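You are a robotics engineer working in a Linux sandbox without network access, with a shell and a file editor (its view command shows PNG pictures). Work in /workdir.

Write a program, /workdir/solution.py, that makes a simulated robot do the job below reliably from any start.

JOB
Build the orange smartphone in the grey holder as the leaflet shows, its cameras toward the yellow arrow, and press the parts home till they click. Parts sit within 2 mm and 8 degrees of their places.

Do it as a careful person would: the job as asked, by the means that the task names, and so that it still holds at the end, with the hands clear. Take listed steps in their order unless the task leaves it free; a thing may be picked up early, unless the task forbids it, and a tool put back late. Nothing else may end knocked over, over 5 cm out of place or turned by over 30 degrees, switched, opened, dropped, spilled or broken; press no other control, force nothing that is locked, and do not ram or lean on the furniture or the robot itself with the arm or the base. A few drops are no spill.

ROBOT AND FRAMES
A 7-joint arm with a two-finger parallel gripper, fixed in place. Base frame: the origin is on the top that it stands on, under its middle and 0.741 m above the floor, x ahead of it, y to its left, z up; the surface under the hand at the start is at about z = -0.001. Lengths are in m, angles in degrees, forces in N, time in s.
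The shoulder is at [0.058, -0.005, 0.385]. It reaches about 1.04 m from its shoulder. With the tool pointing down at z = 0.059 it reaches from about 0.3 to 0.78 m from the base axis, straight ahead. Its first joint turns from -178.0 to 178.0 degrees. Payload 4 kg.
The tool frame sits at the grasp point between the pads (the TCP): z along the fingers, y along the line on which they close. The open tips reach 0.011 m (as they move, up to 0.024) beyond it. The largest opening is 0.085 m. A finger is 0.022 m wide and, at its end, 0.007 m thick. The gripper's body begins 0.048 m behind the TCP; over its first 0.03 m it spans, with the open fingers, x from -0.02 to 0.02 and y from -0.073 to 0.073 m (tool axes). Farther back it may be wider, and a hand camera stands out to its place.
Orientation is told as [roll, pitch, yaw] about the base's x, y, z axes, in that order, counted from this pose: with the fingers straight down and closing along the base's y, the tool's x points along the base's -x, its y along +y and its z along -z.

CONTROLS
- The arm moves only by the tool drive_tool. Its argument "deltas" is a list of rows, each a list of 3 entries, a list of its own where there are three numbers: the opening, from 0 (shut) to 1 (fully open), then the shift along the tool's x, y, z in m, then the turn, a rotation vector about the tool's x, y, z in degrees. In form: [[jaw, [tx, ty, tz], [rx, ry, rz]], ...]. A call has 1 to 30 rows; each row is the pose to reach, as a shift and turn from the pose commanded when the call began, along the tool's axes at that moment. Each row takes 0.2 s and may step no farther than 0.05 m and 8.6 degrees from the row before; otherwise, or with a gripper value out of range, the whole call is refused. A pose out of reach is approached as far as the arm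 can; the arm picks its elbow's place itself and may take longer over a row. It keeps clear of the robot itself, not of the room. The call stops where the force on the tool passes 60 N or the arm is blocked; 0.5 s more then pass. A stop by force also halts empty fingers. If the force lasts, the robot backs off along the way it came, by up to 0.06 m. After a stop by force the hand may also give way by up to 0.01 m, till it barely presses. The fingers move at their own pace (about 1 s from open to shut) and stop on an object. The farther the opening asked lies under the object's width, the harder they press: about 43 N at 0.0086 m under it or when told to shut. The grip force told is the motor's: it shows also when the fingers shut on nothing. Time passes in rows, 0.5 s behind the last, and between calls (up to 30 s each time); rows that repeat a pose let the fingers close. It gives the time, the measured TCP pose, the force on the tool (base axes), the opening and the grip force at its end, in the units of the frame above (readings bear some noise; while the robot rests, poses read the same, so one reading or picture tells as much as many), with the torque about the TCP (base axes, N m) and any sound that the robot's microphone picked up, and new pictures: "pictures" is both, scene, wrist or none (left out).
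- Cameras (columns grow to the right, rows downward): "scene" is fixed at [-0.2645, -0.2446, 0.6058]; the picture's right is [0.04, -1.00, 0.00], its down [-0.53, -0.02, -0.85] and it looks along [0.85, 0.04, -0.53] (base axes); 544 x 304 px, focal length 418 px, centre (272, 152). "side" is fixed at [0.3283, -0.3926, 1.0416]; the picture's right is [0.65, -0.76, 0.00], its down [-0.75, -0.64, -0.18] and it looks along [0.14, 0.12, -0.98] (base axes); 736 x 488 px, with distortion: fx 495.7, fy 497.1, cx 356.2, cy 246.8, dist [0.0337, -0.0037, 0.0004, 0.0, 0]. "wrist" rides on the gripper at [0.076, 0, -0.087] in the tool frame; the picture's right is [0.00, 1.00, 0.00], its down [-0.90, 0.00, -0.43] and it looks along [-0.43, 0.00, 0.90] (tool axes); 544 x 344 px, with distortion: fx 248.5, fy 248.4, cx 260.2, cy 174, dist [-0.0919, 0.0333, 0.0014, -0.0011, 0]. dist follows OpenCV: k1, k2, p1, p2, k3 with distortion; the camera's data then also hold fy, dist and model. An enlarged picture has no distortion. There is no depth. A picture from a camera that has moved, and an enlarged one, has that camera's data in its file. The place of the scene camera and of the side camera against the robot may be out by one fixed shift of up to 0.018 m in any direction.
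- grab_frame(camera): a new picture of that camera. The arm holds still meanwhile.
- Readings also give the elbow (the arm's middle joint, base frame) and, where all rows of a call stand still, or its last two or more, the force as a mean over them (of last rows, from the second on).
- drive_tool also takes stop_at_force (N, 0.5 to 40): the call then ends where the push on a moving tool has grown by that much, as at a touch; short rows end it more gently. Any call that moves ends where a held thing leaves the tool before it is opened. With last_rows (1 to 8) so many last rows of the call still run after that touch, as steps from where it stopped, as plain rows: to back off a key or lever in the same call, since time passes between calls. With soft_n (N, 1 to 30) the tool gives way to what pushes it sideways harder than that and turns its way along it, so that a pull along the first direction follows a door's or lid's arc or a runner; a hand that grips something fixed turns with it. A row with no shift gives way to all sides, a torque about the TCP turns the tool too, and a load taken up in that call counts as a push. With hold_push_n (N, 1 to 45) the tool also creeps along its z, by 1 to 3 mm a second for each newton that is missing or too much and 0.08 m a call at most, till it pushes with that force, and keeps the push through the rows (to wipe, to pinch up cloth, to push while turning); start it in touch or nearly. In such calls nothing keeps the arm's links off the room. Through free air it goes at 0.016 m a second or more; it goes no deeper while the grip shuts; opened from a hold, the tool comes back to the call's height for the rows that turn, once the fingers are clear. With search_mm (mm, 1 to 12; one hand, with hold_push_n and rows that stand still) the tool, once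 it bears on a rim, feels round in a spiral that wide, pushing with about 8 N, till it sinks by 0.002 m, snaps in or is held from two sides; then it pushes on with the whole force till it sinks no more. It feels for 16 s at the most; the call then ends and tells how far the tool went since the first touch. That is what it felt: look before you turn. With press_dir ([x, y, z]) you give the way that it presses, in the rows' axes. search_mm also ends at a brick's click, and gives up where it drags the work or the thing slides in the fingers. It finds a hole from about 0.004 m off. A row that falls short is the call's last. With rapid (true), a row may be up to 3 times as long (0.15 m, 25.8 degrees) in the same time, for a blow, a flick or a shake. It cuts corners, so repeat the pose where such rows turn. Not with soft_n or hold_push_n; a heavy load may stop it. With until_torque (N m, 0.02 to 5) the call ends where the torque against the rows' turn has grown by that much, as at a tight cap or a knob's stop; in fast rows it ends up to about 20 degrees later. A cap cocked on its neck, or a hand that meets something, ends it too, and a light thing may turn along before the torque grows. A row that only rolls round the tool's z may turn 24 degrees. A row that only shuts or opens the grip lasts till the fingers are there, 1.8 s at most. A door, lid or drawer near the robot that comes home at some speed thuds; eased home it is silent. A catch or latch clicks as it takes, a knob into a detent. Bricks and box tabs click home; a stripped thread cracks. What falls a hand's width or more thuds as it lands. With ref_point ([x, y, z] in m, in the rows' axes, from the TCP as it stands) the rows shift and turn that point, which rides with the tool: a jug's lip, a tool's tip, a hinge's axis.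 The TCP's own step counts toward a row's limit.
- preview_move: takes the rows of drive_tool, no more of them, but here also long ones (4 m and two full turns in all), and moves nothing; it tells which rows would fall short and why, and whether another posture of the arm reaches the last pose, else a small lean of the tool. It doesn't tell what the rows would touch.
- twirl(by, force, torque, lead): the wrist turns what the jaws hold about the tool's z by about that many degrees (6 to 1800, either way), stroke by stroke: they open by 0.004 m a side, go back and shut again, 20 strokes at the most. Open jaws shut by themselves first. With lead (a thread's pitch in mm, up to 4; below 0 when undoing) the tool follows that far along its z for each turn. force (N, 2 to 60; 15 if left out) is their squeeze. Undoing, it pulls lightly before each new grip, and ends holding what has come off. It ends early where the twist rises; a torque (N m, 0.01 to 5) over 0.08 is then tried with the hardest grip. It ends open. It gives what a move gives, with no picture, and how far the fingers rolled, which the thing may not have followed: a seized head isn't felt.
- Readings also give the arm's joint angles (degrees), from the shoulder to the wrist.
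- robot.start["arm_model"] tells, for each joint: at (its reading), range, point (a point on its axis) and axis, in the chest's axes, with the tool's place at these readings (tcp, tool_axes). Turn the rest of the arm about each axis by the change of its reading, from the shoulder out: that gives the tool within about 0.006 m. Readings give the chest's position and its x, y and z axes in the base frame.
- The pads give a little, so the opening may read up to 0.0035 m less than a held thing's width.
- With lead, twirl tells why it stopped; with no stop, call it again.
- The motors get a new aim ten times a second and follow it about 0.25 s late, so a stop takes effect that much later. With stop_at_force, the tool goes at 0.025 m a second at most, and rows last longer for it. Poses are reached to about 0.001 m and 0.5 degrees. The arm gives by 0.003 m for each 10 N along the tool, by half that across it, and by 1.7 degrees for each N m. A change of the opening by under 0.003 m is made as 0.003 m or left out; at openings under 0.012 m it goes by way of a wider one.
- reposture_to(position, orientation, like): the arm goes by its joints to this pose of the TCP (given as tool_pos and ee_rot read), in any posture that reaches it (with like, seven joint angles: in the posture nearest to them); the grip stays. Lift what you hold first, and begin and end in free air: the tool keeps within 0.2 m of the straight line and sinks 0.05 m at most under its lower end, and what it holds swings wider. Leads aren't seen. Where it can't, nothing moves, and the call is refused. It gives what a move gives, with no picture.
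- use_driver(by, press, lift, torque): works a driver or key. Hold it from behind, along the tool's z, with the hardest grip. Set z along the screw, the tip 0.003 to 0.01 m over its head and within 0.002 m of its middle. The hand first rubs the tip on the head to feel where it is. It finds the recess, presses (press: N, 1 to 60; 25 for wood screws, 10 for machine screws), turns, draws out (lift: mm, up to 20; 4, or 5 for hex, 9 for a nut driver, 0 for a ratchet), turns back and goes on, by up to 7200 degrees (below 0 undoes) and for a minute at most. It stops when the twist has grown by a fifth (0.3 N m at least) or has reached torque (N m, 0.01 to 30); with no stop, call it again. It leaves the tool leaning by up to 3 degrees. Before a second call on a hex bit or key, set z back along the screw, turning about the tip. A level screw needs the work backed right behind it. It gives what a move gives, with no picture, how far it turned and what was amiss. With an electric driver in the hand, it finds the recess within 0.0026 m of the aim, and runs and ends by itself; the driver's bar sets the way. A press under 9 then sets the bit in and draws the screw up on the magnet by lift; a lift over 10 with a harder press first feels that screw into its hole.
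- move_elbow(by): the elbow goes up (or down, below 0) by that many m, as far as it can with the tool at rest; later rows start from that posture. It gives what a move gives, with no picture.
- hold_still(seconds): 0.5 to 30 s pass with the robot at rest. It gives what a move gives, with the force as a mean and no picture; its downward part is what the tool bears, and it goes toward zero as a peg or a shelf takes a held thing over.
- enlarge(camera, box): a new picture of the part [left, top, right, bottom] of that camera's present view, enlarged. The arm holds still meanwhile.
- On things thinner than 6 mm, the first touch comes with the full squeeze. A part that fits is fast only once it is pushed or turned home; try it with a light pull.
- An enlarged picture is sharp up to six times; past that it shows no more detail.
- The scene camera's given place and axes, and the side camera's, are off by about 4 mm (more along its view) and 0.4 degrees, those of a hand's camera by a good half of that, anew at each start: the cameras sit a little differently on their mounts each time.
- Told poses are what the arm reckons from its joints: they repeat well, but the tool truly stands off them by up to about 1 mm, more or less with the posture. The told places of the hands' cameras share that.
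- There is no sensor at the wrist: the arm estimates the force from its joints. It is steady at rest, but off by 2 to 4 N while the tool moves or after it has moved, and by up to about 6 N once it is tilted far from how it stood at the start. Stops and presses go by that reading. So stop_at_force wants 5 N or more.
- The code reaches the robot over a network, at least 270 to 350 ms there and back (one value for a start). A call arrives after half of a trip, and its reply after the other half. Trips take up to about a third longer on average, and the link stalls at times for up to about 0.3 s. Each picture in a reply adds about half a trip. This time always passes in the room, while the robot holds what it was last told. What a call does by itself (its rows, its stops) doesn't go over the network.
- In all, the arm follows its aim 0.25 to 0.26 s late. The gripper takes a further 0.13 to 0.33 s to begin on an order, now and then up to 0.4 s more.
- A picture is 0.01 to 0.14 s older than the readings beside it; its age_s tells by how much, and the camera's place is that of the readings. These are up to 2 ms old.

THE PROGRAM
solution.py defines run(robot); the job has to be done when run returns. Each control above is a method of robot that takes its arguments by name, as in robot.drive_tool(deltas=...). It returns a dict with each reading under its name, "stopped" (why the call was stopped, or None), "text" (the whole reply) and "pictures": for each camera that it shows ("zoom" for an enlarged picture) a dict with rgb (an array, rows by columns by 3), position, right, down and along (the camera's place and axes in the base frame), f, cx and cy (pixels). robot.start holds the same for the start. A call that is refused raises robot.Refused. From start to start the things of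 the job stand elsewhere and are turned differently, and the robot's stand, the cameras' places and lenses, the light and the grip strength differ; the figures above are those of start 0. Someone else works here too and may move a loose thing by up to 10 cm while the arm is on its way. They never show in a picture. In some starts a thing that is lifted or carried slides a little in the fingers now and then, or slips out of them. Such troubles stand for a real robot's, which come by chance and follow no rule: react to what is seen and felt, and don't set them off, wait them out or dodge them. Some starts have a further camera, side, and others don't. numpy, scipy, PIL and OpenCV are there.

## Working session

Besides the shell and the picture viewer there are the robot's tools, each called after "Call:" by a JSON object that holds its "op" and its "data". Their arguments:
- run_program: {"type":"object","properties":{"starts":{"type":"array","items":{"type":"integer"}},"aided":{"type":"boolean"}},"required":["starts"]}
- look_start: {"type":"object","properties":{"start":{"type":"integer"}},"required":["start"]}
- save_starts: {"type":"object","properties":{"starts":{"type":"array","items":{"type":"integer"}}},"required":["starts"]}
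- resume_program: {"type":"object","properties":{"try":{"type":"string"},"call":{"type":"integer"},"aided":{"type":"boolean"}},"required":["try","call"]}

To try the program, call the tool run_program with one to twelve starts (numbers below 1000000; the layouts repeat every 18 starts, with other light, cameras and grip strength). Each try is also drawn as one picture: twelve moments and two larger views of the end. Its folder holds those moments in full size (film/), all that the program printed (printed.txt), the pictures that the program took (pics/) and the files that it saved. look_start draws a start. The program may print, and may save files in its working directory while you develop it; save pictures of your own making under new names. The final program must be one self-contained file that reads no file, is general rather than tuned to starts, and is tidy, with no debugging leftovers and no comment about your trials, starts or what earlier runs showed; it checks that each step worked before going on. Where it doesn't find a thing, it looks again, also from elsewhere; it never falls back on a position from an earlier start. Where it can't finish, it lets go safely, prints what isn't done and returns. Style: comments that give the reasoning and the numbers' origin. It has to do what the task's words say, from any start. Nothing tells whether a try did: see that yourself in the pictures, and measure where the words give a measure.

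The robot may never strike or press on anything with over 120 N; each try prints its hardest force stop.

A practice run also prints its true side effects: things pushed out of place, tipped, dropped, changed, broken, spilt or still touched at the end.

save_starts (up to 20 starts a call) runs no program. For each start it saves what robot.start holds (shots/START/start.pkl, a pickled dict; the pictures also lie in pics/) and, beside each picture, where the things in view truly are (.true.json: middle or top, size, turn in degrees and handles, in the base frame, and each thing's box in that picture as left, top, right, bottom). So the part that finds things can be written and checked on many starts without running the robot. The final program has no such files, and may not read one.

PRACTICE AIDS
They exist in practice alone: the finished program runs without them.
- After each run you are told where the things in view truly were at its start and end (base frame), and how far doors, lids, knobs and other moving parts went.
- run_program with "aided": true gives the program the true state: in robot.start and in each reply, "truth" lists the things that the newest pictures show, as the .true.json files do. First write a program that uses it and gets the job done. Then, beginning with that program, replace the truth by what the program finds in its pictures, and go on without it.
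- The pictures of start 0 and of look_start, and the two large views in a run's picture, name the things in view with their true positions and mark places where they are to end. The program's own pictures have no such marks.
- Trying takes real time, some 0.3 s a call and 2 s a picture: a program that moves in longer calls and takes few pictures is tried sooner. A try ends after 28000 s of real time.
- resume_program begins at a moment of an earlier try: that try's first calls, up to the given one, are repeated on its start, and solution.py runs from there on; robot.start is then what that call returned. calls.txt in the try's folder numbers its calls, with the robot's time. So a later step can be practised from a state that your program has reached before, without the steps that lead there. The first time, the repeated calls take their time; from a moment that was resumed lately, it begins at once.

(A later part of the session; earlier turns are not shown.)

Call:
{"op": "run_program", "data": {"starts": [142,130,76,1009,1032,1001,147,148,149,150,151,152], "aided": true}}

```text
start 142: the program ran to its end; ended at 457 s after 228 calls; force stops 0; side effects: none; picture: runs/088_start142/film.png
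truly, at the start (base frame, m): small phone frame middle [0.444, 0.192, 0.007], turned 10.0 degrees; phone earpiece middle [0.384, 0.365, 0.007], turned 10.0 degrees; headphone jack middle [0.296, 0.349, 0.007], turned 10.0 degrees; sim reader middle [0.362, 0.234, 0.007], turned 10.0 degrees; memory card reader middle [0.317, 0.226, 0.007], turned 10.0 degrees; vibration motor middle [0.371, 0.18, 0.007], turned 10.0 degrees; phone loudspeaker middle [0.696, 0.191, 0.007], turned -1.0 degrees; rear camera middle [0.43, 0.372, 0.008], turned 10.0 degrees; front camera middle [0.339, 0.357, 0.007], turned 10.0 degrees; small main board middle [0.422, 0.31, 0.006], turned 10.0 degrees; large shield middle [0.353, 0.298, 0.006], turned 10.0 degrees; small shield middle [0.304, 0.29, 0.006], turned 10.0 degrees; charging port board middle [0.342, 0.124, 0.007], turned 10.0 degrees; small phone battery middle [0.702, 0.116, 0.007], turned -1.0 degrees; wide board bracket middle [0.918, 0.349, -0.004], turned 29.0 degrees; narrow antenna bracket middle [0.721, 0.341, 0.004], turned -1.0 degrees
truly, at the end (base frame, m): small phone frame middle [0.59, 0.265, 0.02], turned -2.0 degrees; phone earpiece middle [0.384, 0.365, 0.007], turned 10.0 degrees; headphone jack middle [0.296, 0.349, 0.007], turned 10.0 degrees; sim reader middle [0.362, 0.234, 0.007], turned 10.0 degrees; memory card reader middle [0.317, 0.226, 0.007], turned 10.0 degrees; phone loudspeaker middle [0.696, 0.191, 0.007], turned -1.0 degrees; rear camera middle [0.43, 0.372, 0.008], turned 10.0 degrees; small main board middle [0.422, 0.31, 0.006], turned 10.0 degrees; large shield middle [0.353, 0.298, 0.006], turned 10.0 degrees; small shield middle [0.625, 0.398, -0.005], turned -65.0 degrees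; charging port board middle [0.342, 0.124, 0.007], turned 10.0 degrees; small phone battery middle [0.702, 0.116, 0.007], turned -1.0 degrees; wide board bracket middle [0.918, 0.349, -0.004], turned 29.0 degrees; narrow antenna bracket middle [0.721, 0.341, 0.004], turned -1.0 degrees; orange phone cover middle [0.877, 0.239, -0.002], turned 23.0 degrees; camera glass middle [0.615, 0.129, -0.005], turned 3.0 degrees
calls 228 real 493 cpu 73

start 130: the program ran to its end; ended at 490 s after 252 calls; force stops 0; side effects: none; picture: runs/088_start130/film.png
truly, at the start (base frame, m): small phone frame middle [0.199, -0.34, 0.01], turned -63.0 degrees; phone earpiece middle [0.346, -0.231, 0.01], turned -63.0 degrees; headphone jack middle [0.305, -0.151, 0.011], turned -63.0 degrees; sim reader middle [0.215, -0.249, 0.01], turned -63.0 degrees; memory card reader middle [0.194, -0.208, 0.01], turned -63.0 degrees; vibration motor middle [0.166, -0.274, 0.01], turned -63.0 degrees; phone loudspeaker middle [0.303, -0.548, 0.011], turned -85.0 degrees; rear camera middle [0.367, -0.272, 0.011], turned -63.0 degrees; front camera middle [0.325, -0.19, 0.01], turned -63.0 degrees; small main board middle [0.305, -0.283, 0.01], turned -63.0 degrees; large shield middle [0.273, -0.221, 0.01], turned -63.0 degrees; small shield middle [0.251, -0.176, 0.01], turned -63.0 degrees; charging port board middle [0.104, -0.263, 0.011], turned -63.0 degrees; small phone battery middle [0.229, -0.561, 0.011], turned -85.0 degrees; wide board bracket middle [0.248, -0.462, 0.005], turned 64.0 degrees; narrow antenna bracket middle [0.454, -0.556, 0.008], turned -85.0 degrees
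truly, at the end (base frame, m): small phone frame middle [0.342, -0.428, 0.023], turned -83.0 degrees; phone earpiece middle [0.346, -0.231, 0.01], turned -63.0 degrees; headphone jack middle [0.305, -0.151, 0.011], turned -63.0 degrees; sim reader middle [0.215, -0.249, 0.01], turned -63.0 degrees; memory card reader middle [0.194, -0.208, 0.01], turned -63.0 degrees; vibration motor middle [0.166, -0.274, 0.01], turned -63.0 degrees; phone loudspeaker middle [0.303, -0.548, 0.011], turned -85.0 degrees; rear camera middle [0.367, -0.272, 0.011], turned -63.0 degrees; front camera middle [0.325, -0.19, 0.01], turned -63.0 degrees; small main board middle [0.305, -0.283, 0.01], turned -63.0 degrees; large shield middle [0.273, -0.221, 0.01], turned -63.0 degrees; small shield middle [0.392, -0.119, -0.001], turned -55.0 degrees; charging port board middle [0.104, -0.263, 0.011], turned -63.0 degrees; small phone battery middle [0.229, -0.561, 0.011], turned -85.0 degrees; wide board bracket middle [0.248, -0.462, 0.005], turned 64.0 degrees; narrow antenna bracket middle [0.454, -0.556, 0.008], turned -85.0 degrees
calls 252 real 483 cpu 57

start 76: the program ran to its end; ended at 2404 s after 1144 calls; force stops 0; side effects: none; picture: runs/088_start76/film.png
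truly, at the start (base frame, m): small phone frame middle [0.199, -0.34, 0.006], turned -63.0 degrees; phone earpiece middle [0.346, -0.231, 0.006], turned -63.0 degrees; headphone jack middle [0.305, -0.151, 0.006], turned -63.0 degrees; sim reader middle [0.215, -0.249, 0.006], turned -63.0 degrees; memory card reader middle [0.194, -0.208, 0.006], turned -63.0 degrees; vibration motor middle [0.166, -0.274, 0.006], turned -63.0 degrees; phone loudspeaker middle [0.303, -0.548, 0.006], turned -85.0 degrees; rear camera middle [0.367, -0.272, 0.007], turned -63.0 degrees; front camera middle [0.325, -0.19, 0.006], turned -63.0 degrees; small main board middle [0.305, -0.283, 0.006], turned -63.0 degrees; large shield middle [0.273, -0.221, 0.006], turned -63.0 degrees; small shield middle [0.251, -0.176, 0.006], turned -63.0 degrees; charging port board middle [0.104, -0.263, 0.006], turned -63.0 degrees; small phone battery middle [0.229, -0.561, 0.007], turned -85.0 degrees; wide board bracket middle [0.248, -0.462, 0.001], turned 64.0 degrees; narrow antenna bracket middle [0.454, -0.556, 0.003], turned -85.0 degrees
truly, at the end (base frame, m): small phone frame middle [0.15, -0.468, -0.005], turned -89.0 degrees; phone earpiece middle [0.201, -0.466, -0.001], turned -152.0 degrees; headphone jack middle [0.2, -0.489, -0.002], turned -86.0 degrees; sim reader middle [0.156, -0.489, -0.003], turned -88.0 degrees; memory card reader middle [0.134, -0.49, -0.003], turned -89.0 degrees; vibration motor middle [0.118, -0.49, -0.003], turned -93.0 degrees; phone loudspeaker middle [0.1, -0.484, -0.002], turned -89.0 degrees; rear camera middle [0.201, -0.449, -0.002], turned -89.0 degrees; front camera middle [0.203, -0.479, -0.002], turned -88.0 degrees; small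 main board middle [0.181, -0.467, -0.003], turned -88.0 degrees; large shield middle [0.181, -0.457, -0.001], turned -89.0 degrees; small shield middle [0.182, -0.478, -0.001], turned -88.0 degrees; charging port board middle [0.1, -0.459, -0.002], turned -90.0 degrees; small phone battery middle [0.139, -0.462, -0.002], turned -89.0 degrees; wide board bracket middle [0.181, -0.467, -0.001], turned 92.0 degrees; narrow antenna bracket middle [0.1, -0.469, -0.001], turned -89.0 degrees
calls 1144 real 1938 cpu 174

start 1009: the program ran to its end; ended at 2947 s after 1456 calls; force stops 0; side effects: none; picture: runs/088_start1009/film.png
truly, at the start (base frame, m): small phone frame middle [0.408, -0.133, 0.009], turned -44.0 degrees; phone earpiece middle [0.511, 0.017, 0.009], turned -44.0 degrees; headphone jack middle [0.446, 0.08, 0.009], turned -44.0 degrees; sim reader middle [0.392, -0.042, 0.008], turned -44.0 degrees; memory card reader middle [0.359, -0.01, 0.008], turned -44.0 degrees; vibration motor middle [0.354, -0.082, 0.009], turned -44.0 degrees; phone loudspeaker middle [0.5, -0.407, 0.009], turned -60.0 degrees; rear camera middle [0.544, -0.014, 0.009], turned -44.0 degrees; front camera middle [0.478, 0.049, 0.009], turned -44.0 degrees; small main board middle [0.489, -0.045, 0.008], turned -44.0 degrees; large shield middle [0.439, 0.003, 0.008], turned -44.0 degrees; small shield middle [0.403, 0.038, 0.008], turned -44.0 degrees; charging port board middle [0.292, -0.092, 0.009], turned -44.0 degrees; small phone battery middle [0.439, -0.45, 0.009], turned -60.0 degrees; wide board bracket middle [0.411, -0.304, -0.002], turned 153.0 degrees; narrow antenna bracket middle [0.64, -0.35, 0.006], turned -60.0 degrees
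truly, at the end (base frame, m): small phone frame middle [0.525, -0.228, 0.022], turned -57.0 degrees; phone earpiece middle [0.569, -0.197, 0.024], turned -57.0 degrees; headphone jack middle [0.579, -0.218, 0.024], turned -57.0 degrees; sim reader middle [0.542, -0.242, 0.024], turned -56.0 degrees; memory card reader middle [0.524, -0.254, 0.024], turned -55.0 degrees; vibration motor middle [0.51, -0.262, 0.024], turned -53.0 degrees; phone loudspeaker middle [0.492, -0.267, 0.024], turned -55.0 degrees; rear camera middle [0.558, -0.184, 0.025], turned -56.0 degrees; front camera middle [0.576, -0.208, 0.024], turned -56.0 degrees; small main board middle [0.552, -0.21, 0.024], turned -57.0 degrees; large shield middle [0.546, -0.201, 0.026], turned -56.0 degrees; small shield middle [0.558, -0.219, 0.026], turned -57.0 degrees; charging port board middle [0.478, -0.246, 0.024], turned -55.0 degrees; small phone battery middle [0.513, -0.228, 0.025], turned -57.0 degrees; wide board bracket middle [0.552, -0.21, 0.026], turned 123.0 degrees; narrow antenna bracket middle [0.484, -0.255, 0.026], turned -56.0 degrees
calls 1456 real 2451 cpu 202

start 1032: the program ran to its end; ended at 1597 s after 833 calls; force stops 1, the hardest at 60 N; side effects: none; picture: runs/088_start1032/film.png
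truly, at the start (base frame, m): small phone frame middle [0.39, 0.209, 0.009], turned -122.0 degrees; phone earpiece middle [0.558, 0.138, 0.009], turned -122.0 degrees; headphone jack middle [0.606, 0.214, 0.009], turned -122.0 degrees; sim reader middle [0.476, 0.242, 0.009], turned -122.0 degrees; memory card reader middle [0.501, 0.281, 0.009], turned -122.0 degrees; phone loudspeaker middle [0.302, -0.062, 0.009], turned -124.0 degrees; rear camera middle [0.533, 0.099, 0.009], turned -122.0 degrees; front camera middle [0.583, 0.177, 0.009], turned -122.0 degrees; small main board middle [0.492, 0.146, 0.008], turned -122.0 degrees; large shield middle [0.53, 0.205, 0.008], turned -122.0 degrees; small shield middle [0.557, 0.248, 0.008], turned -122.0 degrees; charging port board middle [0.408, 0.33, 0.009], turned -122.0 degrees; small phone battery middle [0.236, -0.026, 0.009], turned -124.0 degrees; wide board bracket middle [0.403, -0.065, 0.003], turned 4.0 degrees; narrow antenna bracket middle [0.414, -0.164, 0.006], turned -124.0 degrees; orange phone cover middle [0.208, -0.285, 0.0], turned 96.0 degrees
truly, at the end (base frame, m): small phone frame middle [0.383, 0.035, 0.022], turned -124.0 degrees; phone earpiece middle [0.428, 0.007, 0.024], turned -124.0 degrees; headphone jack middle [0.412, -0.011, 0.024], turned -124.0 degrees; sim reader middle [0.376, 0.015, 0.024], turned -124.0 degrees; memory card reader middle [0.358, 0.027, 0.024], turned -125.0 degrees; phone loudspeaker middle [0.333, 0.051, 0.024], turned -125.0 degrees; rear camera middle [0.435, 0.022, 0.025], turned -125.0 degrees; small main board middle [0.409, 0.018, 0.024], turned -125.0 degrees; large shield middle [0.415, 0.026, 0.026], turned -125.0 degrees; small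 shield middle [0.403, 0.009, 0.026], turned -124.0 degrees; charging port board middle [0.347, 0.072, 0.025], turned -124.0 degrees; small phone battery middle [0.378, 0.047, 0.025], turned -125.0 degrees; wide board bracket middle [0.409, 0.018, 0.026], turned 56.0 degrees; narrow antenna bracket middle [0.342, 0.063, 0.026], turned -125.0 degrees; orange phone cover middle [0.383, 0.035, 0.026], turned -124.0 degrees; camera glass middle [0.435, 0.022, 0.031], turned -124.0 degrees
calls 833 real 1260 cpu 117

start 1001: the program ran to its end; ended at 1665 s after 868 calls; force stops 0; side effects: none; picture: runs/088_start1001/film.png
truly, at the start (base frame, m): small phone frame middle [0.187, -0.353, 0.005], turned -69.0 degrees; phone earpiece middle [0.345, -0.261, 0.005], turned -69.0 degrees; headphone jack middle [0.313, -0.177, 0.006], turned -69.0 degrees; sim reader middle [0.212, -0.264, 0.005], turned -69.0 degrees; memory card reader middle [0.196, -0.221, 0.005], turned -69.0 degrees; vibration motor middle [0.161, -0.283, 0.005], turned -69.0 degrees; phone loudspeaker middle [0.217, -0.581, 0.006], turned -89.0 degrees; rear camera middle [0.361, -0.304, 0.006], turned -69.0 degrees; front camera middle [0.328, -0.218, 0.006], turned -69.0 degrees; small main board middle [0.299, -0.308, 0.005], turned -69.0 degrees; large shield middle [0.274, -0.243, 0.005], turned -69.0 degrees; small shield middle [0.256, -0.196, 0.005], turned -69.0 degrees; charging port board middle [0.101, -0.266, 0.006], turned -69.0 degrees; small phone battery middle [0.142, -0.59, 0.006], turned -89.0 degrees; wide board bracket middle [0.34, -0.354, -0.003], turned 31.0 degrees; narrow antenna bracket middle [0.367, -0.599, 0.003], turned -89.0 degrees
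truly, at the end (base frame, m): small phone frame middle [0.298, -0.474, 0.018], turned -90.0 degrees; phone earpiece middle [0.351, -0.471, 0.021], turned -90.0 degrees; headphone jack middle [0.348, -0.495, 0.021], turned -91.0 degrees; sim reader middle [0.305, -0.495, 0.021], turned -90.0 degrees; memory card reader middle [0.282, -0.495, 0.021], turned -89.0 degrees; vibration motor middle [0.267, -0.495, 0.021], turned -92.0 degrees; phone loudspeaker middle [0.249, -0.489, 0.021], turned -89.0 degrees; rear camera middle [0.349, -0.455, 0.022], turned -90.0 degrees; front camera middle [0.351, -0.485, 0.021], turned -90.0 degrees; small main board middle [0.33, -0.474, 0.02], turned -89.0 degrees; large shield middle [0.33, -0.463, 0.022], turned -90.0 degrees; small shield middle [0.33, -0.485, 0.022], turned -90.0 degrees; charging port board middle [0.248, -0.464, 0.021], turned -90.0 degrees; small phone battery middle [0.288, -0.467, 0.021], turned -90.0 degrees; wide board bracket middle [0.33, -0.474, 0.023], turned 91.0 degrees; narrow antenna bracket middle [0.249, -0.474, 0.023], turned -90.0 degrees
calls 868 real 1320 cpu 122

start 147: the program ran to its end; ended at 1663 s after 850 calls; force stops 0; side effects: none; picture: runs/088_start147/film.png
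truly, at the start (base frame, m): small phone frame middle [0.315, 0.206, 0.007], turned -117.0 degrees; phone earpiece middle [0.489, 0.153, 0.007], turned -117.0 degrees; headphone jack middle [0.529, 0.233, 0.007], turned -117.0 degrees; sim reader middle [0.397, 0.248, 0.007], turned -117.0 degrees; memory card reader middle [0.418, 0.289, 0.007], turned -117.0 degrees; vibration motor middle [0.348, 0.272, 0.007], turned -117.0 degrees; phone loudspeaker middle [0.309, -0.073, 0.007], turned -123.0 degrees; rear camera middle [0.469, 0.111, 0.008], turned -117.0 degrees; front camera middle [0.51, 0.194, 0.007], turned -117.0 degrees; small main board middle [0.423, 0.154, 0.007], turned -117.0 degrees; large shield middle [0.454, 0.217, 0.007], turned -117.0 degrees; small shield middle [0.477, 0.262, 0.007], turned -117.0 degrees; charging port board middle [0.32, 0.329, 0.007], turned -117.0 degrees; small phone battery middle [0.242, -0.038, 0.008], turned -123.0 degrees; wide board bracket middle [0.491, -0.055, -0.003], turned -138.0 degrees; narrow antenna bracket middle [0.422, -0.174, 0.004], turned -123.0 degrees
truly, at the end (base frame, m): small phone frame middle [0.391, 0.014, 0.02], turned -123.0 degrees; phone earpiece middle [0.436, -0.014, 0.022], turned -123.0 degrees; headphone jack middle [0.42, -0.032, 0.023], turned -123.0 degrees; sim reader middle [0.384, -0.007, 0.022], turned -123.0 degrees; memory card reader middle [0.366, 0.005, 0.022], turned -123.0 degrees; vibration motor middle [0.353, 0.014, 0.022], turned -120.0 degrees; phone loudspeaker middle [0.341, 0.029, 0.023], turned -123.0 degrees; rear camera middle [0.443, 0.001, 0.023], turned -123.0 degrees; front camera middle [0.428, -0.025, 0.023], turned -123.0 degrees; small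 main board middle [0.417, -0.003, 0.022], turned -123.0 degrees; large shield middle [0.423, 0.005, 0.024], turned -124.0 degrees; small shield middle [0.411, -0.013, 0.024], turned -124.0 degrees; charging port board middle [0.355, 0.05, 0.023], turned -123.0 degrees; small phone battery middle [0.385, 0.025, 0.023], turned -123.0 degrees; wide board bracket middle [0.417, -0.003, 0.024], turned -123.0 degrees; narrow antenna bracket middle [0.349, 0.041, 0.024], turned -124.0 degrees
calls 850 real 1334 cpu 121

start 148: the program ran to its end; ended at 1639 s after 818 calls; force stops 0; side effects: none; picture: runs/088_start148/film.png
truly, at the start (base frame, m): small phone frame middle [0.199, -0.34, 0.011], turned -63.0 degrees; phone earpiece middle [0.346, -0.231, 0.01], turned -63.0 degrees; headphone jack middle [0.305, -0.151, 0.011], turned -63.0 degrees; sim reader middle [0.215, -0.249, 0.01], turned -63.0 degrees; memory card reader middle [0.194, -0.208, 0.01], turned -63.0 degrees; vibration motor middle [0.166, -0.274, 0.01], turned -63.0 degrees; phone loudspeaker middle [0.303, -0.548, 0.011], turned -85.0 degrees; rear camera middle [0.367, -0.272, 0.011], turned -63.0 degrees; front camera middle [0.325, -0.19, 0.011], turned -63.0 degrees; small main board middle [0.305, -0.283, 0.01], turned -63.0 degrees; large shield middle [0.273, -0.221, 0.01], turned -63.0 degrees; small shield middle [0.251, -0.176, 0.01], turned -63.0 degrees; charging port board middle [0.104, -0.263, 0.011], turned -63.0 degrees; small phone battery middle [0.229, -0.561, 0.011], turned -85.0 degrees; wide board bracket middle [0.248, -0.462, 0.006], turned 64.0 degrees; narrow antenna bracket middle [0.454, -0.556, 0.008], turned -85.0 degrees
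truly, at the end (base frame, m): small phone frame middle [0.341, -0.428, 0.024], turned -83.0 degrees; phone earpiece middle [0.393, -0.42, 0.026], turned -83.0 degrees; headphone jack middle [0.393, -0.444, 0.026], turned -83.0 degrees; sim reader middle [0.35, -0.449, 0.026], turned -83.0 degrees; memory card reader middle [0.328, -0.451, 0.026], turned -83.0 degrees; vibration motor middle [0.312, -0.453, 0.026], turned -84.0 degrees; phone loudspeaker middle [0.294, -0.45, 0.026], turned -83.0 degrees; rear camera middle [0.39, -0.404, 0.027], turned -83.0 degrees; front camera middle [0.395, -0.434, 0.026], turned -83.0 degrees; small main board middle [0.373, -0.425, 0.025], turned -83.0 degrees; large shield middle [0.371, -0.414, 0.028], turned -82.0 degrees; small shield middle [0.374, -0.436, 0.028], turned -84.0 degrees; charging port board middle [0.29, -0.424, 0.026], turned -82.0 degrees; small phone battery middle [0.33, -0.423, 0.026], turned -83.0 degrees; wide board bracket middle [0.373, -0.425, 0.028], turned 97.0 degrees; narrow antenna bracket middle [0.292, -0.435, 0.028], turned -83.0 degrees
calls 818 real 1276 cpu 122

start 149: the program ran to its end; ended at 2742 s after 1600 calls; force stops 0; side effects: pb leaflet was pushed out of place; picture: runs/088_start149/film.png
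truly, at the start (base frame, m): small phone frame middle [0.406, 0.135, 0.007], turned -123.0 degrees; phone earpiece middle [0.573, 0.062, 0.006], turned -123.0 degrees; headphone jack middle [0.622, 0.137, 0.007], turned -123.0 degrees; sim reader middle [0.493, 0.167, 0.006], turned -123.0 degrees; memory card reader middle [0.518, 0.206, 0.006], turned -123.0 degrees; vibration motor middle [0.447, 0.197, 0.006], turned -123.0 degrees; phone loudspeaker middle [0.268, -0.075, 0.007], turned -137.0 degrees; rear camera middle [0.548, 0.023, 0.007], turned -123.0 degrees; front camera middle [0.598, 0.1, 0.007], turned -123.0 degrees; small main board middle [0.508, 0.071, 0.006], turned -123.0 degrees; large shield middle [0.546, 0.13, 0.006], turned -123.0 degrees; small shield middle [0.573, 0.172, 0.006], turned -123.0 degrees; charging port board middle [0.425, 0.256, 0.007], turned -123.0 degrees; small phone battery middle [0.211, -0.025, 0.007], turned -137.0 degrees; wide board bracket middle [0.229, 0.088, -0.004], turned -169.0 degrees; narrow antenna bracket middle [0.354, -0.2, 0.004], turned -137.0 degrees
truly, at the end (base frame, m): small phone frame middle [0.367, -0.023, 0.02], turned -133.0 degrees; phone earpiece middle [0.407, -0.058, 0.022], turned -135.0 degrees; headphone jack middle [0.389, -0.074, 0.022], turned -133.0 degrees; sim reader middle [0.357, -0.043, 0.022], turned -133.0 degrees; memory card reader middle [0.341, -0.028, 0.022], turned 47.0 degrees; phone loudspeaker middle [0.32, 0.0, 0.022], turned -133.0 degrees; rear camera middle [0.417, -0.045, 0.023], turned -133.0 degrees; small main board middle [0.39, -0.045, 0.021], turned -133.0 degrees; large shield middle [0.397, -0.037, 0.024], turned -133.0 degrees; small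 shield middle [0.383, -0.053, 0.024], turned -132.0 degrees; charging port board middle [0.338, 0.018, 0.022], turned -133.0 degrees; small phone battery middle [0.364, -0.012, 0.022], turned -133.0 degrees; wide board bracket middle [0.229, 0.088, -0.004], turned -169.0 degrees; narrow antenna bracket middle [0.354, -0.2, 0.004], turned -137.0 degrees; orange phone cover middle [0.224, -0.306, -0.002], turned 58.0 degrees; camera glass middle [0.307, -0.113, 0.006], turned -137.0 degrees
calls 1601 real 2311 cpu 529

start 150: the program ran to its end; ended at 1626 s after 801 calls; force stops 0; side effects: none; picture: runs/088_start150/film.png
truly, at the start (base frame, m): small phone frame middle [0.39, 0.209, 0.007], turned -122.0 degrees; phone earpiece middle [0.558, 0.138, 0.007], turned -122.0 degrees; headphone jack middle [0.606, 0.214, 0.008], turned -122.0 degrees; sim reader middle [0.476, 0.242, 0.007], turned -122.0 degrees; memory card reader middle [0.501, 0.281, 0.007], turned -122.0 degrees; vibration motor middle [0.43, 0.271, 0.007], turned -122.0 degrees; phone loudspeaker middle [0.302, -0.062, 0.008], turned -124.0 degrees; rear camera middle [0.533, 0.099, 0.008], turned -122.0 degrees; front camera middle [0.583, 0.177, 0.007], turned -122.0 degrees; small main board middle [0.492, 0.146, 0.007], turned -122.0 degrees; large shield middle [0.53, 0.205, 0.007], turned -122.0 degrees; small shield middle [0.557, 0.248, 0.007], turned -122.0 degrees; charging port board middle [0.408, 0.33, 0.008], turned -122.0 degrees; small phone battery middle [0.236, -0.026, 0.008], turned -124.0 degrees; wide board bracket middle [0.403, -0.065, 0.002], turned 4.0 degrees; narrow antenna bracket middle [0.414, -0.164, 0.005], turned -124.0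 degrees
truly, at the end (base frame, m): small phone frame middle [0.382, 0.035, 0.02], turned -124.0 degrees; phone earpiece middle [0.427, 0.007, 0.023], turned -124.0 degrees; headphone jack middle [0.411, -0.011, 0.023], turned -124.0 degrees; sim reader middle [0.375, 0.014, 0.022], turned -124.0 degrees; memory card reader middle [0.357, 0.027, 0.022], turned -124.0 degrees; phone loudspeaker middle [0.333, 0.051, 0.023], turned -124.0 degrees; rear camera middle [0.435, 0.021, 0.023], turned -124.0 degrees; front camera middle [0.42, -0.005, 0.023], turned -124.0 degrees; small main board middle [0.409, 0.017, 0.022], turned -124.0 degrees; large shield middle [0.414, 0.026, 0.024], turned -123.0 degrees; small shield middle [0.402, 0.008, 0.024], turned -124.0 degrees; charging port board middle [0.347, 0.072, 0.023], turned -124.0 degrees; small phone battery middle [0.377, 0.046, 0.023], turned -124.0 degrees; wide board bracket middle [0.409, 0.017, 0.025], turned 56.0 degrees; narrow antenna bracket middle [0.341, 0.063, 0.024], turned -124.0 degrees; orange phone cover middle [0.382, 0.035, 0.025], turned -124.0 degrees
calls 801 real 1271 cpu 123

start 151: the program ran to its end; ended at 1694 s after 854 calls; force stops 0; side effects: none; picture: runs/088_start151/film.png
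truly, at the start (base frame, m): small phone frame middle [0.395, -0.196, 0.004], turned -54.0 degrees; phone earpiece middle [0.522, -0.065, 0.004], turned -54.0 degrees; headphone jack middle [0.469, 0.007, 0.004], turned -54.0 degrees; sim reader middle [0.396, -0.104, 0.004], turned -54.0 degrees; memory card reader middle [0.368, -0.067, 0.004], turned -54.0 degrees; vibration motor middle [0.351, -0.136, 0.004], turned -54.0 degrees; phone loudspeaker middle [0.597, -0.402, 0.004], turned -55.0 degrees; rear camera middle [0.55, -0.102, 0.005], turned -54.0 degrees; front camera middle [0.495, -0.028, 0.004], turned -54.0 degrees; small main board middle [0.491, -0.123, 0.003], turned -54.0 degrees; large shield middle [0.449, -0.067, 0.004], turned -54.0 degrees; small shield middle [0.419, -0.027, 0.004], turned -54.0 degrees; charging port board middle [0.288, -0.135, 0.004], turned -54.0 degrees; small phone battery middle [0.54, -0.451, 0.004], turned -55.0 degrees; wide board bracket middle [0.453, -0.343, -0.007], turned -25.0 degrees; narrow antenna bracket middle [0.733, -0.334, 0.001], turned -55.0 degrees
truly, at the end (base frame, m): small phone frame middle [0.592, -0.259, 0.017], turned -44.0 degrees; phone earpiece middle [0.627, -0.22, 0.019], turned -45.0 degrees; headphone jack middle [0.642, -0.239, 0.02], turned -44.0 degrees; sim reader middle [0.611, -0.27, 0.019], turned -44.0 degrees; memory card reader middle [0.596, -0.285, 0.019], turned -45.0 degrees; vibration motor middle [0.584, -0.297, 0.019], turned -40.0 degrees; phone loudspeaker middle [0.568, -0.305, 0.02], turned -45.0 degrees; rear camera middle [0.615, -0.21, 0.02], turned -44.0 degrees; front camera middle [0.638, -0.23, 0.02], turned -45.0 degrees; small main board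 middle [0.614, -0.237, 0.019], turned -45.0 degrees; large shield middle [0.607, -0.229, 0.021], turned -44.0 degrees; small shield middle [0.622, -0.244, 0.021], turned -45.0 degrees; charging port board middle [0.549, -0.288, 0.02], turned -45.0 degrees; small phone battery middle [0.58, -0.262, 0.02], turned -45.0 degrees; wide board bracket middle [0.614, -0.237, 0.021], turned -45.0 degrees; narrow antenna bracket middle [0.557, -0.295, 0.021], turned -43.0 degrees
calls 854 real 1356 cpu 119

start 152: the program ran to its end; ended at 1643 s after 858 calls; force stops 0; side effects: none; picture: runs/088_start152/film.png
truly, at the start (base frame, m): small phone frame middle [0.406, 0.128, 0.01], turned -6.0 degrees; phone earpiece middle [0.397, 0.31, 0.009], turned -6.0 degrees; headphone jack middle [0.307, 0.32, 0.01], turned -6.0 degrees; sim reader middle [0.339, 0.191, 0.009], turned -6.0 degrees; memory card reader middle [0.293, 0.196, 0.009], turned -6.0 degrees; vibration motor middle [0.333, 0.136, 0.009], turned -6.0 degrees; phone loudspeaker middle [0.71, 0.199, 0.01], turned 12.0 degrees; rear camera middle [0.442, 0.305, 0.01], turned -6.0 degrees; front camera middle [0.351, 0.315, 0.01], turned -6.0 degrees; small main board middle [0.418, 0.247, 0.009], turned -6.0 degrees; large shield middle [0.348, 0.255, 0.009], turned -6.0 degrees; small shield middle [0.298, 0.261, 0.009], turned -6.0 degrees; charging port board middle [0.289, 0.091, 0.01], turned -6.0 degrees; small phone battery middle [0.732, 0.127, 0.01], turned 12.0 degrees; wide board bracket middle [0.506, 0.365, -0.001], turned -110.0 degrees; narrow antenna bracket middle [0.701, 0.351, 0.007], turned 12.0 degrees
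truly, at the end (base frame, m): small phone frame middle [0.576, 0.286, 0.023], turned 3.0 degrees; phone earpiece middle [0.571, 0.338, 0.025], turned 3.0 degrees; headphone jack middle [0.595, 0.337, 0.025], turned 3.0 degrees; sim reader middle [0.596, 0.293, 0.025], turned 3.0 degrees; memory card reader middle [0.597, 0.27, 0.025], turned 3.0 degrees; vibration motor middle [0.598, 0.255, 0.025], turned 3.0 degrees; phone loudspeaker middle [0.593, 0.237, 0.025], turned 3.0 degrees; rear camera middle [0.555, 0.336, 0.026], turned 3.0 degrees; front camera middle [0.585, 0.339, 0.025], turned 0.0 degrees; small main board middle [0.574, 0.317, 0.025], turned 2.0 degrees; large shield middle [0.564, 0.317, 0.027], turned 2.0 degrees; small shield middle [0.585, 0.318, 0.027], turned 3.0 degrees; charging port board middle [0.567, 0.235, 0.025], turned 1.0 degrees; small phone battery middle [0.57, 0.275, 0.026], turned 3.0 degrees; wide board bracket middle [0.574, 0.317, 0.027], turned -177.0 degrees; narrow antenna bracket middle [0.578, 0.236, 0.027], turned 2.0 degrees
calls 858 real 1315 cpu 107
```

```bash
cd /workdir && ls runs | tail -30 && python3 dev/s.py 088 -q | grep -E '!|NUDGE|pop|start' | sed 's/ SURVEY.*//; s/.*The phone is built. !/BUILT /' | cut -c1-330
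```

```text
085_start80
086_start133
086_start134
086_start135
086_start137
086_start138
086_start139
086_start140
086_start141
086_start143
086_start144
086_start145
086_start146
087_start114
087_start123
087_start139
087_start140
087_start141
088_start1001
088_start1009
088_start1032
088_start130
088_start142
088_start147
088_start148
088_start149
088_start150
088_start151
088_start152
088_start76
088_start1001
317 sim reade: (y90) [-.2 -.3 0] z-1.6 !T 344 rear came BAD (0.0, 1.6, 0, 1) !T 345 rear came ok (1.0, -0.4, 0, 0)
643 narrow br: (y90) ~0.7 [-.2 .1 -0] z-0.1 snap@21 [-.0 -.2 -0] z-1.4 [.3 -1.0 0] z-0.6 NUDGE [.4 .2 -0] z-1.5 [.7 -.5 -0] z-0.8 NUDGE ~1.0 [.1 -.2 -0] z-1.5 [.2 .1 -0] z-1.6 ~0.9 [.4 .3 0] z-1.6 !T 740 rear came BAD (0.0, 1.6, 0, 1) !T 741 rear came ok (0.0, -0.4, 0, 0)
759 orange co: (y90 s22) ~1.4 [-.5 -1.1 -0] z0.0 NUDGE [-.6 -.3 -0] z0.1 snap@16
BUILT calls 868 real 1320 cpu 122
088_start1009
747 fingerpri: (y90) ~1.0 ~1.0 ~1.0 ~1.1 ~1.0 ~1.0 ~1.1 [-.4 -2.3 -0] z-0.3 NUDGE [-.3 -2.1 0] z-0.4 NUDGE [-.2 -.3 0] z-0.6 z-0.3 NUDGE ~1.9 [-.3 -1.7 0] !fingerprint sensor does not go home as it lies
829 fingerpri: (y90) !fingers missed fingerprint sensor
839 fingerpri: [5.3 -2.0 0] z-0.5 NUDGE [.9 -.3 0] z-0.4 NUDGE [-.3 .0 0] z-0.6 z-0.5 NUDGE ~1.2 [.2 -.6 0] z-0.7 z-0.6 NUDGE ~1.1 [.3 1.7 0] !fingerprint sensor does not go home as it lies
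905 fingerpri: (y0) z1.6 DRAG S@923 (y-90) !arm stopped in row 1: held thing left tool; comman
931 fingerpri: !fingerprint sensor does not lie flat at its seat
935 fingerpri: (y0) z0.8 DRAG S@949 (y-90) z-5.1 DRAG S@961 (y-90) z-4.8 DRAG S@973 (y-90) z-5.0 DRAG S@985 (y-90) [.8 .5 0] z-0.6 NUDGE [.6 .5 0] z-0.7 z-0.2 NUDGE [.1 .1 0] z-0.5 z-0.4 NUDGE [.4 .4 0] z-0.6 z-0.5 NUDGE [.1 .7 0] z-0.6 !fingerprint sensor does not go home as it lies
1104 fingerpri: (y-90) z1.4 DRAG S@1118 (y-90) !fingers missed fingerprint sensor
1126 fingerpri: [.0 1.1 0] z-0.4 NUDGE [.0 .9 0] z-0.5 NUDGE [.1 .6 0] z-0.7 z-0.4 NUDGE [.5 .6 0] z-0.6 z-0.4 NUDGE [.1 -1.0 -0] !fingerprint sensor does not go home as it lies
1192 fingerpri: (y0) z1.3 DRAG S@1206 (y-90) [.6 .5 0] z-0.4 NUDGE [.1 .4 0] z-0.5 z-0.3 NUDGE [1.1 1.0 0] !fingerprint sensor does not go home as it lies
1258 fingerpri: (y-90) z1.5 DRAG S@1272 (y-90) !fingers missed fingerprint sensor
1281 fingerpri: [3.9 -.3 0] z-0.2 NUDGE [1.0 -.5 0] z-0.4 NUDGE [-.3 .3 0] z-0.7 z-0.5 NUDGE ~1.1 [.8 .8 0] z-0.5 NUDGE [.3 -.8 0] !fingerprint sensor does not go home as it lies
1331 fingerpri: (y0) z1.4 DRAG S@1342 (y-90) !arm stopped in row 1: held thing left tool; comman
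1350 fingerpri: [2.6 .7 0] z-0.4 NUDGE [2.2 .6 0] z-0.4 NUDGE ~1.7 [-.2 -2.0 0] z-0.4 NUDGE [.1 .6 0] z-0.6 z-0.3 NUDGE [.9 1.0 0] !fingerprint sensor does not go home as it lies
1400 fingerpri: (y0) z1.5 DRAG S@1411 (y-90) !arm stopped in row 1: held thing left tool; comman
1421 fingerpri: (y180) !orange cover is not where it was
1438 fingerpri: (y180) !orange cover is not where it was
1456 fingerpri: !ies') !calls 1456 real 2451 cpu 202
088_start1032
212 front cam: (y-90) ~0.7 ~0.9 ~1.4 [.1 .1 36] z0.1 !arm stopped in row 17: force on tool passed its limit 
255 front cam: (y180 s-3 L4) !fingers missed front camera
BUILT calls 833 real 1260 cpu 117
088_start130
123 frame: (y90) [1.6 1.3 0] z-0.6 NUDGE [1.4 .9 0] z-1.5
236 camera gl: (y90 aside'tip0') !), t['foot_top_z'][0] * 1000, t['yaw']), t.get('tilt', 0) !calls 252 real 483 cpu 57
088_start142
213 camera gl: (y90 aside'tip0') !), t['foot_top_z'][0] * 1000, t['yaw']), t.get('tilt', 0) !calls 228 real 493 cpu 73
088_start147
BUILT calls 850 real 1334 cpu 121
088_start148
178 front cam: (y90) [-.2 .3 -6] z-0.3 NUDGE [-.5 .2 0] z-0.4 snap@23
545 wide brac: (y0 s33) !wide bracket is not where it was
702 orange co: (y-90) ~0.7 [.1 1.0 0] z0.0 NUDGE [-.1 .6 0] z-0.1 snap@23
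BUILT calls 818 real 1276 cpu 122
088_start149
552 battery: (y-90) !arm stopped in row 5: held thing left tool; comman
563 battery: S@568 (y-90) !arm stopped in row 12: held thing left tool; comma
580 battery: S@584 ~0.7 [5.2 -.6 4] !T 589 sim reade BAD (0.6, -0.4, 0, 3) z1.3 !T 590 vibration BAD (2.6, -0.4, 0, 165) !T 590 memory ca BAD (6.6, 0.6, 36, 1) NUDGE [2.2 -.4 3] z-0.1 NUDGE [-.3 -.1 0] z-0.1 snap@14 !sim reader is not where it was
655 sim reade: (y180) [-.6 -.1 -3] z2.2 NUDGE [-.2 .2 -3] z1.4 z-0.6 NUDGE [.5 -.3 1] z-1.4 !T 715 sim reade ok (0.5, -0.4, 1, 0) [.1 -2.1 -4] z0.5 NUDGE [.0 -.8 -0] z0.5 NUDGE ~0.7 [.7 -.3 0] z-1.4 !T 742 memory ca ok (1.1, -0.4, 0, 0) !vibration motor is not where it was
748 vibration: S@863 back@865 z1.9 DRAG S@980 (y0 d3) !vibration motor is not where it was
987 vibration: !vibration motor is not in sight
1096 vibration: !vibration motor is not in sight
1197 vibration: !vibration motor is not in sight
1297 vibration: !vibration motor is not in sight
1392 vibration: !vibration motor is not in sight
1495 vibration: !vibration motor is not in sight
1592 vibration: !                                                        ^^^^^^^^^^ !calls 1601 real 2311 cpu 529
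088_start150
672 orange co: (y-90) !fingers missed orange cover
684 orange co: (y-90 s22) !orange cover is not where it was
BUILT calls 801 real 1271 cpu 123
088_start151
723 orange co: (y90) ~1.3 [-.9 .9 -0] z0.2 NUDGE [-1.2 .5 -0] z0.1 NUDGE [-.4 .2 -0] z0.1 snap@21
BUILT calls 854 real 1356 cpu 119
088_start152
328 memory ca: (y-90 d1) [.1 -.1 0] z-1.5 !T 353 rear came BAD (0.4, 1.6, 0, 1) !T 354 rear came ok (1.2, -0.4, 0, 0)
356 sim reade: (y-90) [-.2 -.1 1] z-1.7 !T 383 rear came BAD (1.1, 1.6, 0, 1) !T 384 rear came ok (0.6, -0.4, 0, 0)
553 battery: (y-90) [.2 .4 0] z0.0 snap@15 pop@-0 z-0.3 NUDGE [.2 -.3 0] z-0.1 snap@15
BUILT calls 858 real 1315 cpu 107
088_start76
412 charging : (y-90) ~0.9 ~0.7 [-1.8 -2.7 1] z-0.5 !T 445 headphone BAD (1.4, 0.6, 5, 6) NUDGE [-.2 .2 -2] z-0.4 snap@27
635 wide brac: (y0 s33) tilt12@638 (y-90 aside'tip-4') tilt11@642 (y-90 aside'tip-4') !fingers missed wide bracket
708 narrow br: (y90) [-.1 -.1 -0] z-0.3 snap@27 ~1.1 [.6 .1 -0] z-2.0 [.5 -.1 -0] z-1.8 [.5 -.1 -0] z-1.8 ~0.8 [.0 .2 -0] z-1.8 [.4 .9 1] z-0.8 !T 782 earpiece BAD (4.7, 1.6, -34, 0) NUDGE [.2 .0 1] z-1.8
790 orange co: !T 791 headphone ok (0.8, 0.6, 1, 0) SWING S@802 (y90 L35 aside'tip35')
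817 orange co: (y90) ~0.7 [.3 .3 -0] z1.1 z1.2 NUDGE [.1 .6 -0] z1.1 z1.3 NUDGE [.7 .2 -0] z0.9 NUDGE [.2 .1 0] z0.8 z1.1 NUDGE [.4 -.0 -0] z0.9 !orange cover does not go home as it lies
932 orange co: (y90) tilt2@934 (y90 aside'tip2') tilt2@938 (y90 aside'tip2') !T 948 charging  BAD (1.1, 4.6, -1, 2) !T 948 loudspeak BAD (0.0, 3.6, 0, 2) !T 948 battery BAD (0.7, 1.6, 0, 2) !T 948 narrow br BAD (1.0, 4.2, 0, 2) !T 948 sim reade BAD (0.0, 1.6, 1, 2) !T 948 memory ca BAD (1.0, 2.6, 0, 2) !T 948 vibration BAD (1.0,
1089 orange co: (y90) !T 1100 headphone BAD (0.6, -0.4, 0, 15)
1102 orange co: (y90) !T 1115 headphone ok (0.4, 0.6, 0, 0)
1144 orange co: !ies') !calls 1144 real 1938 cpu 174
```

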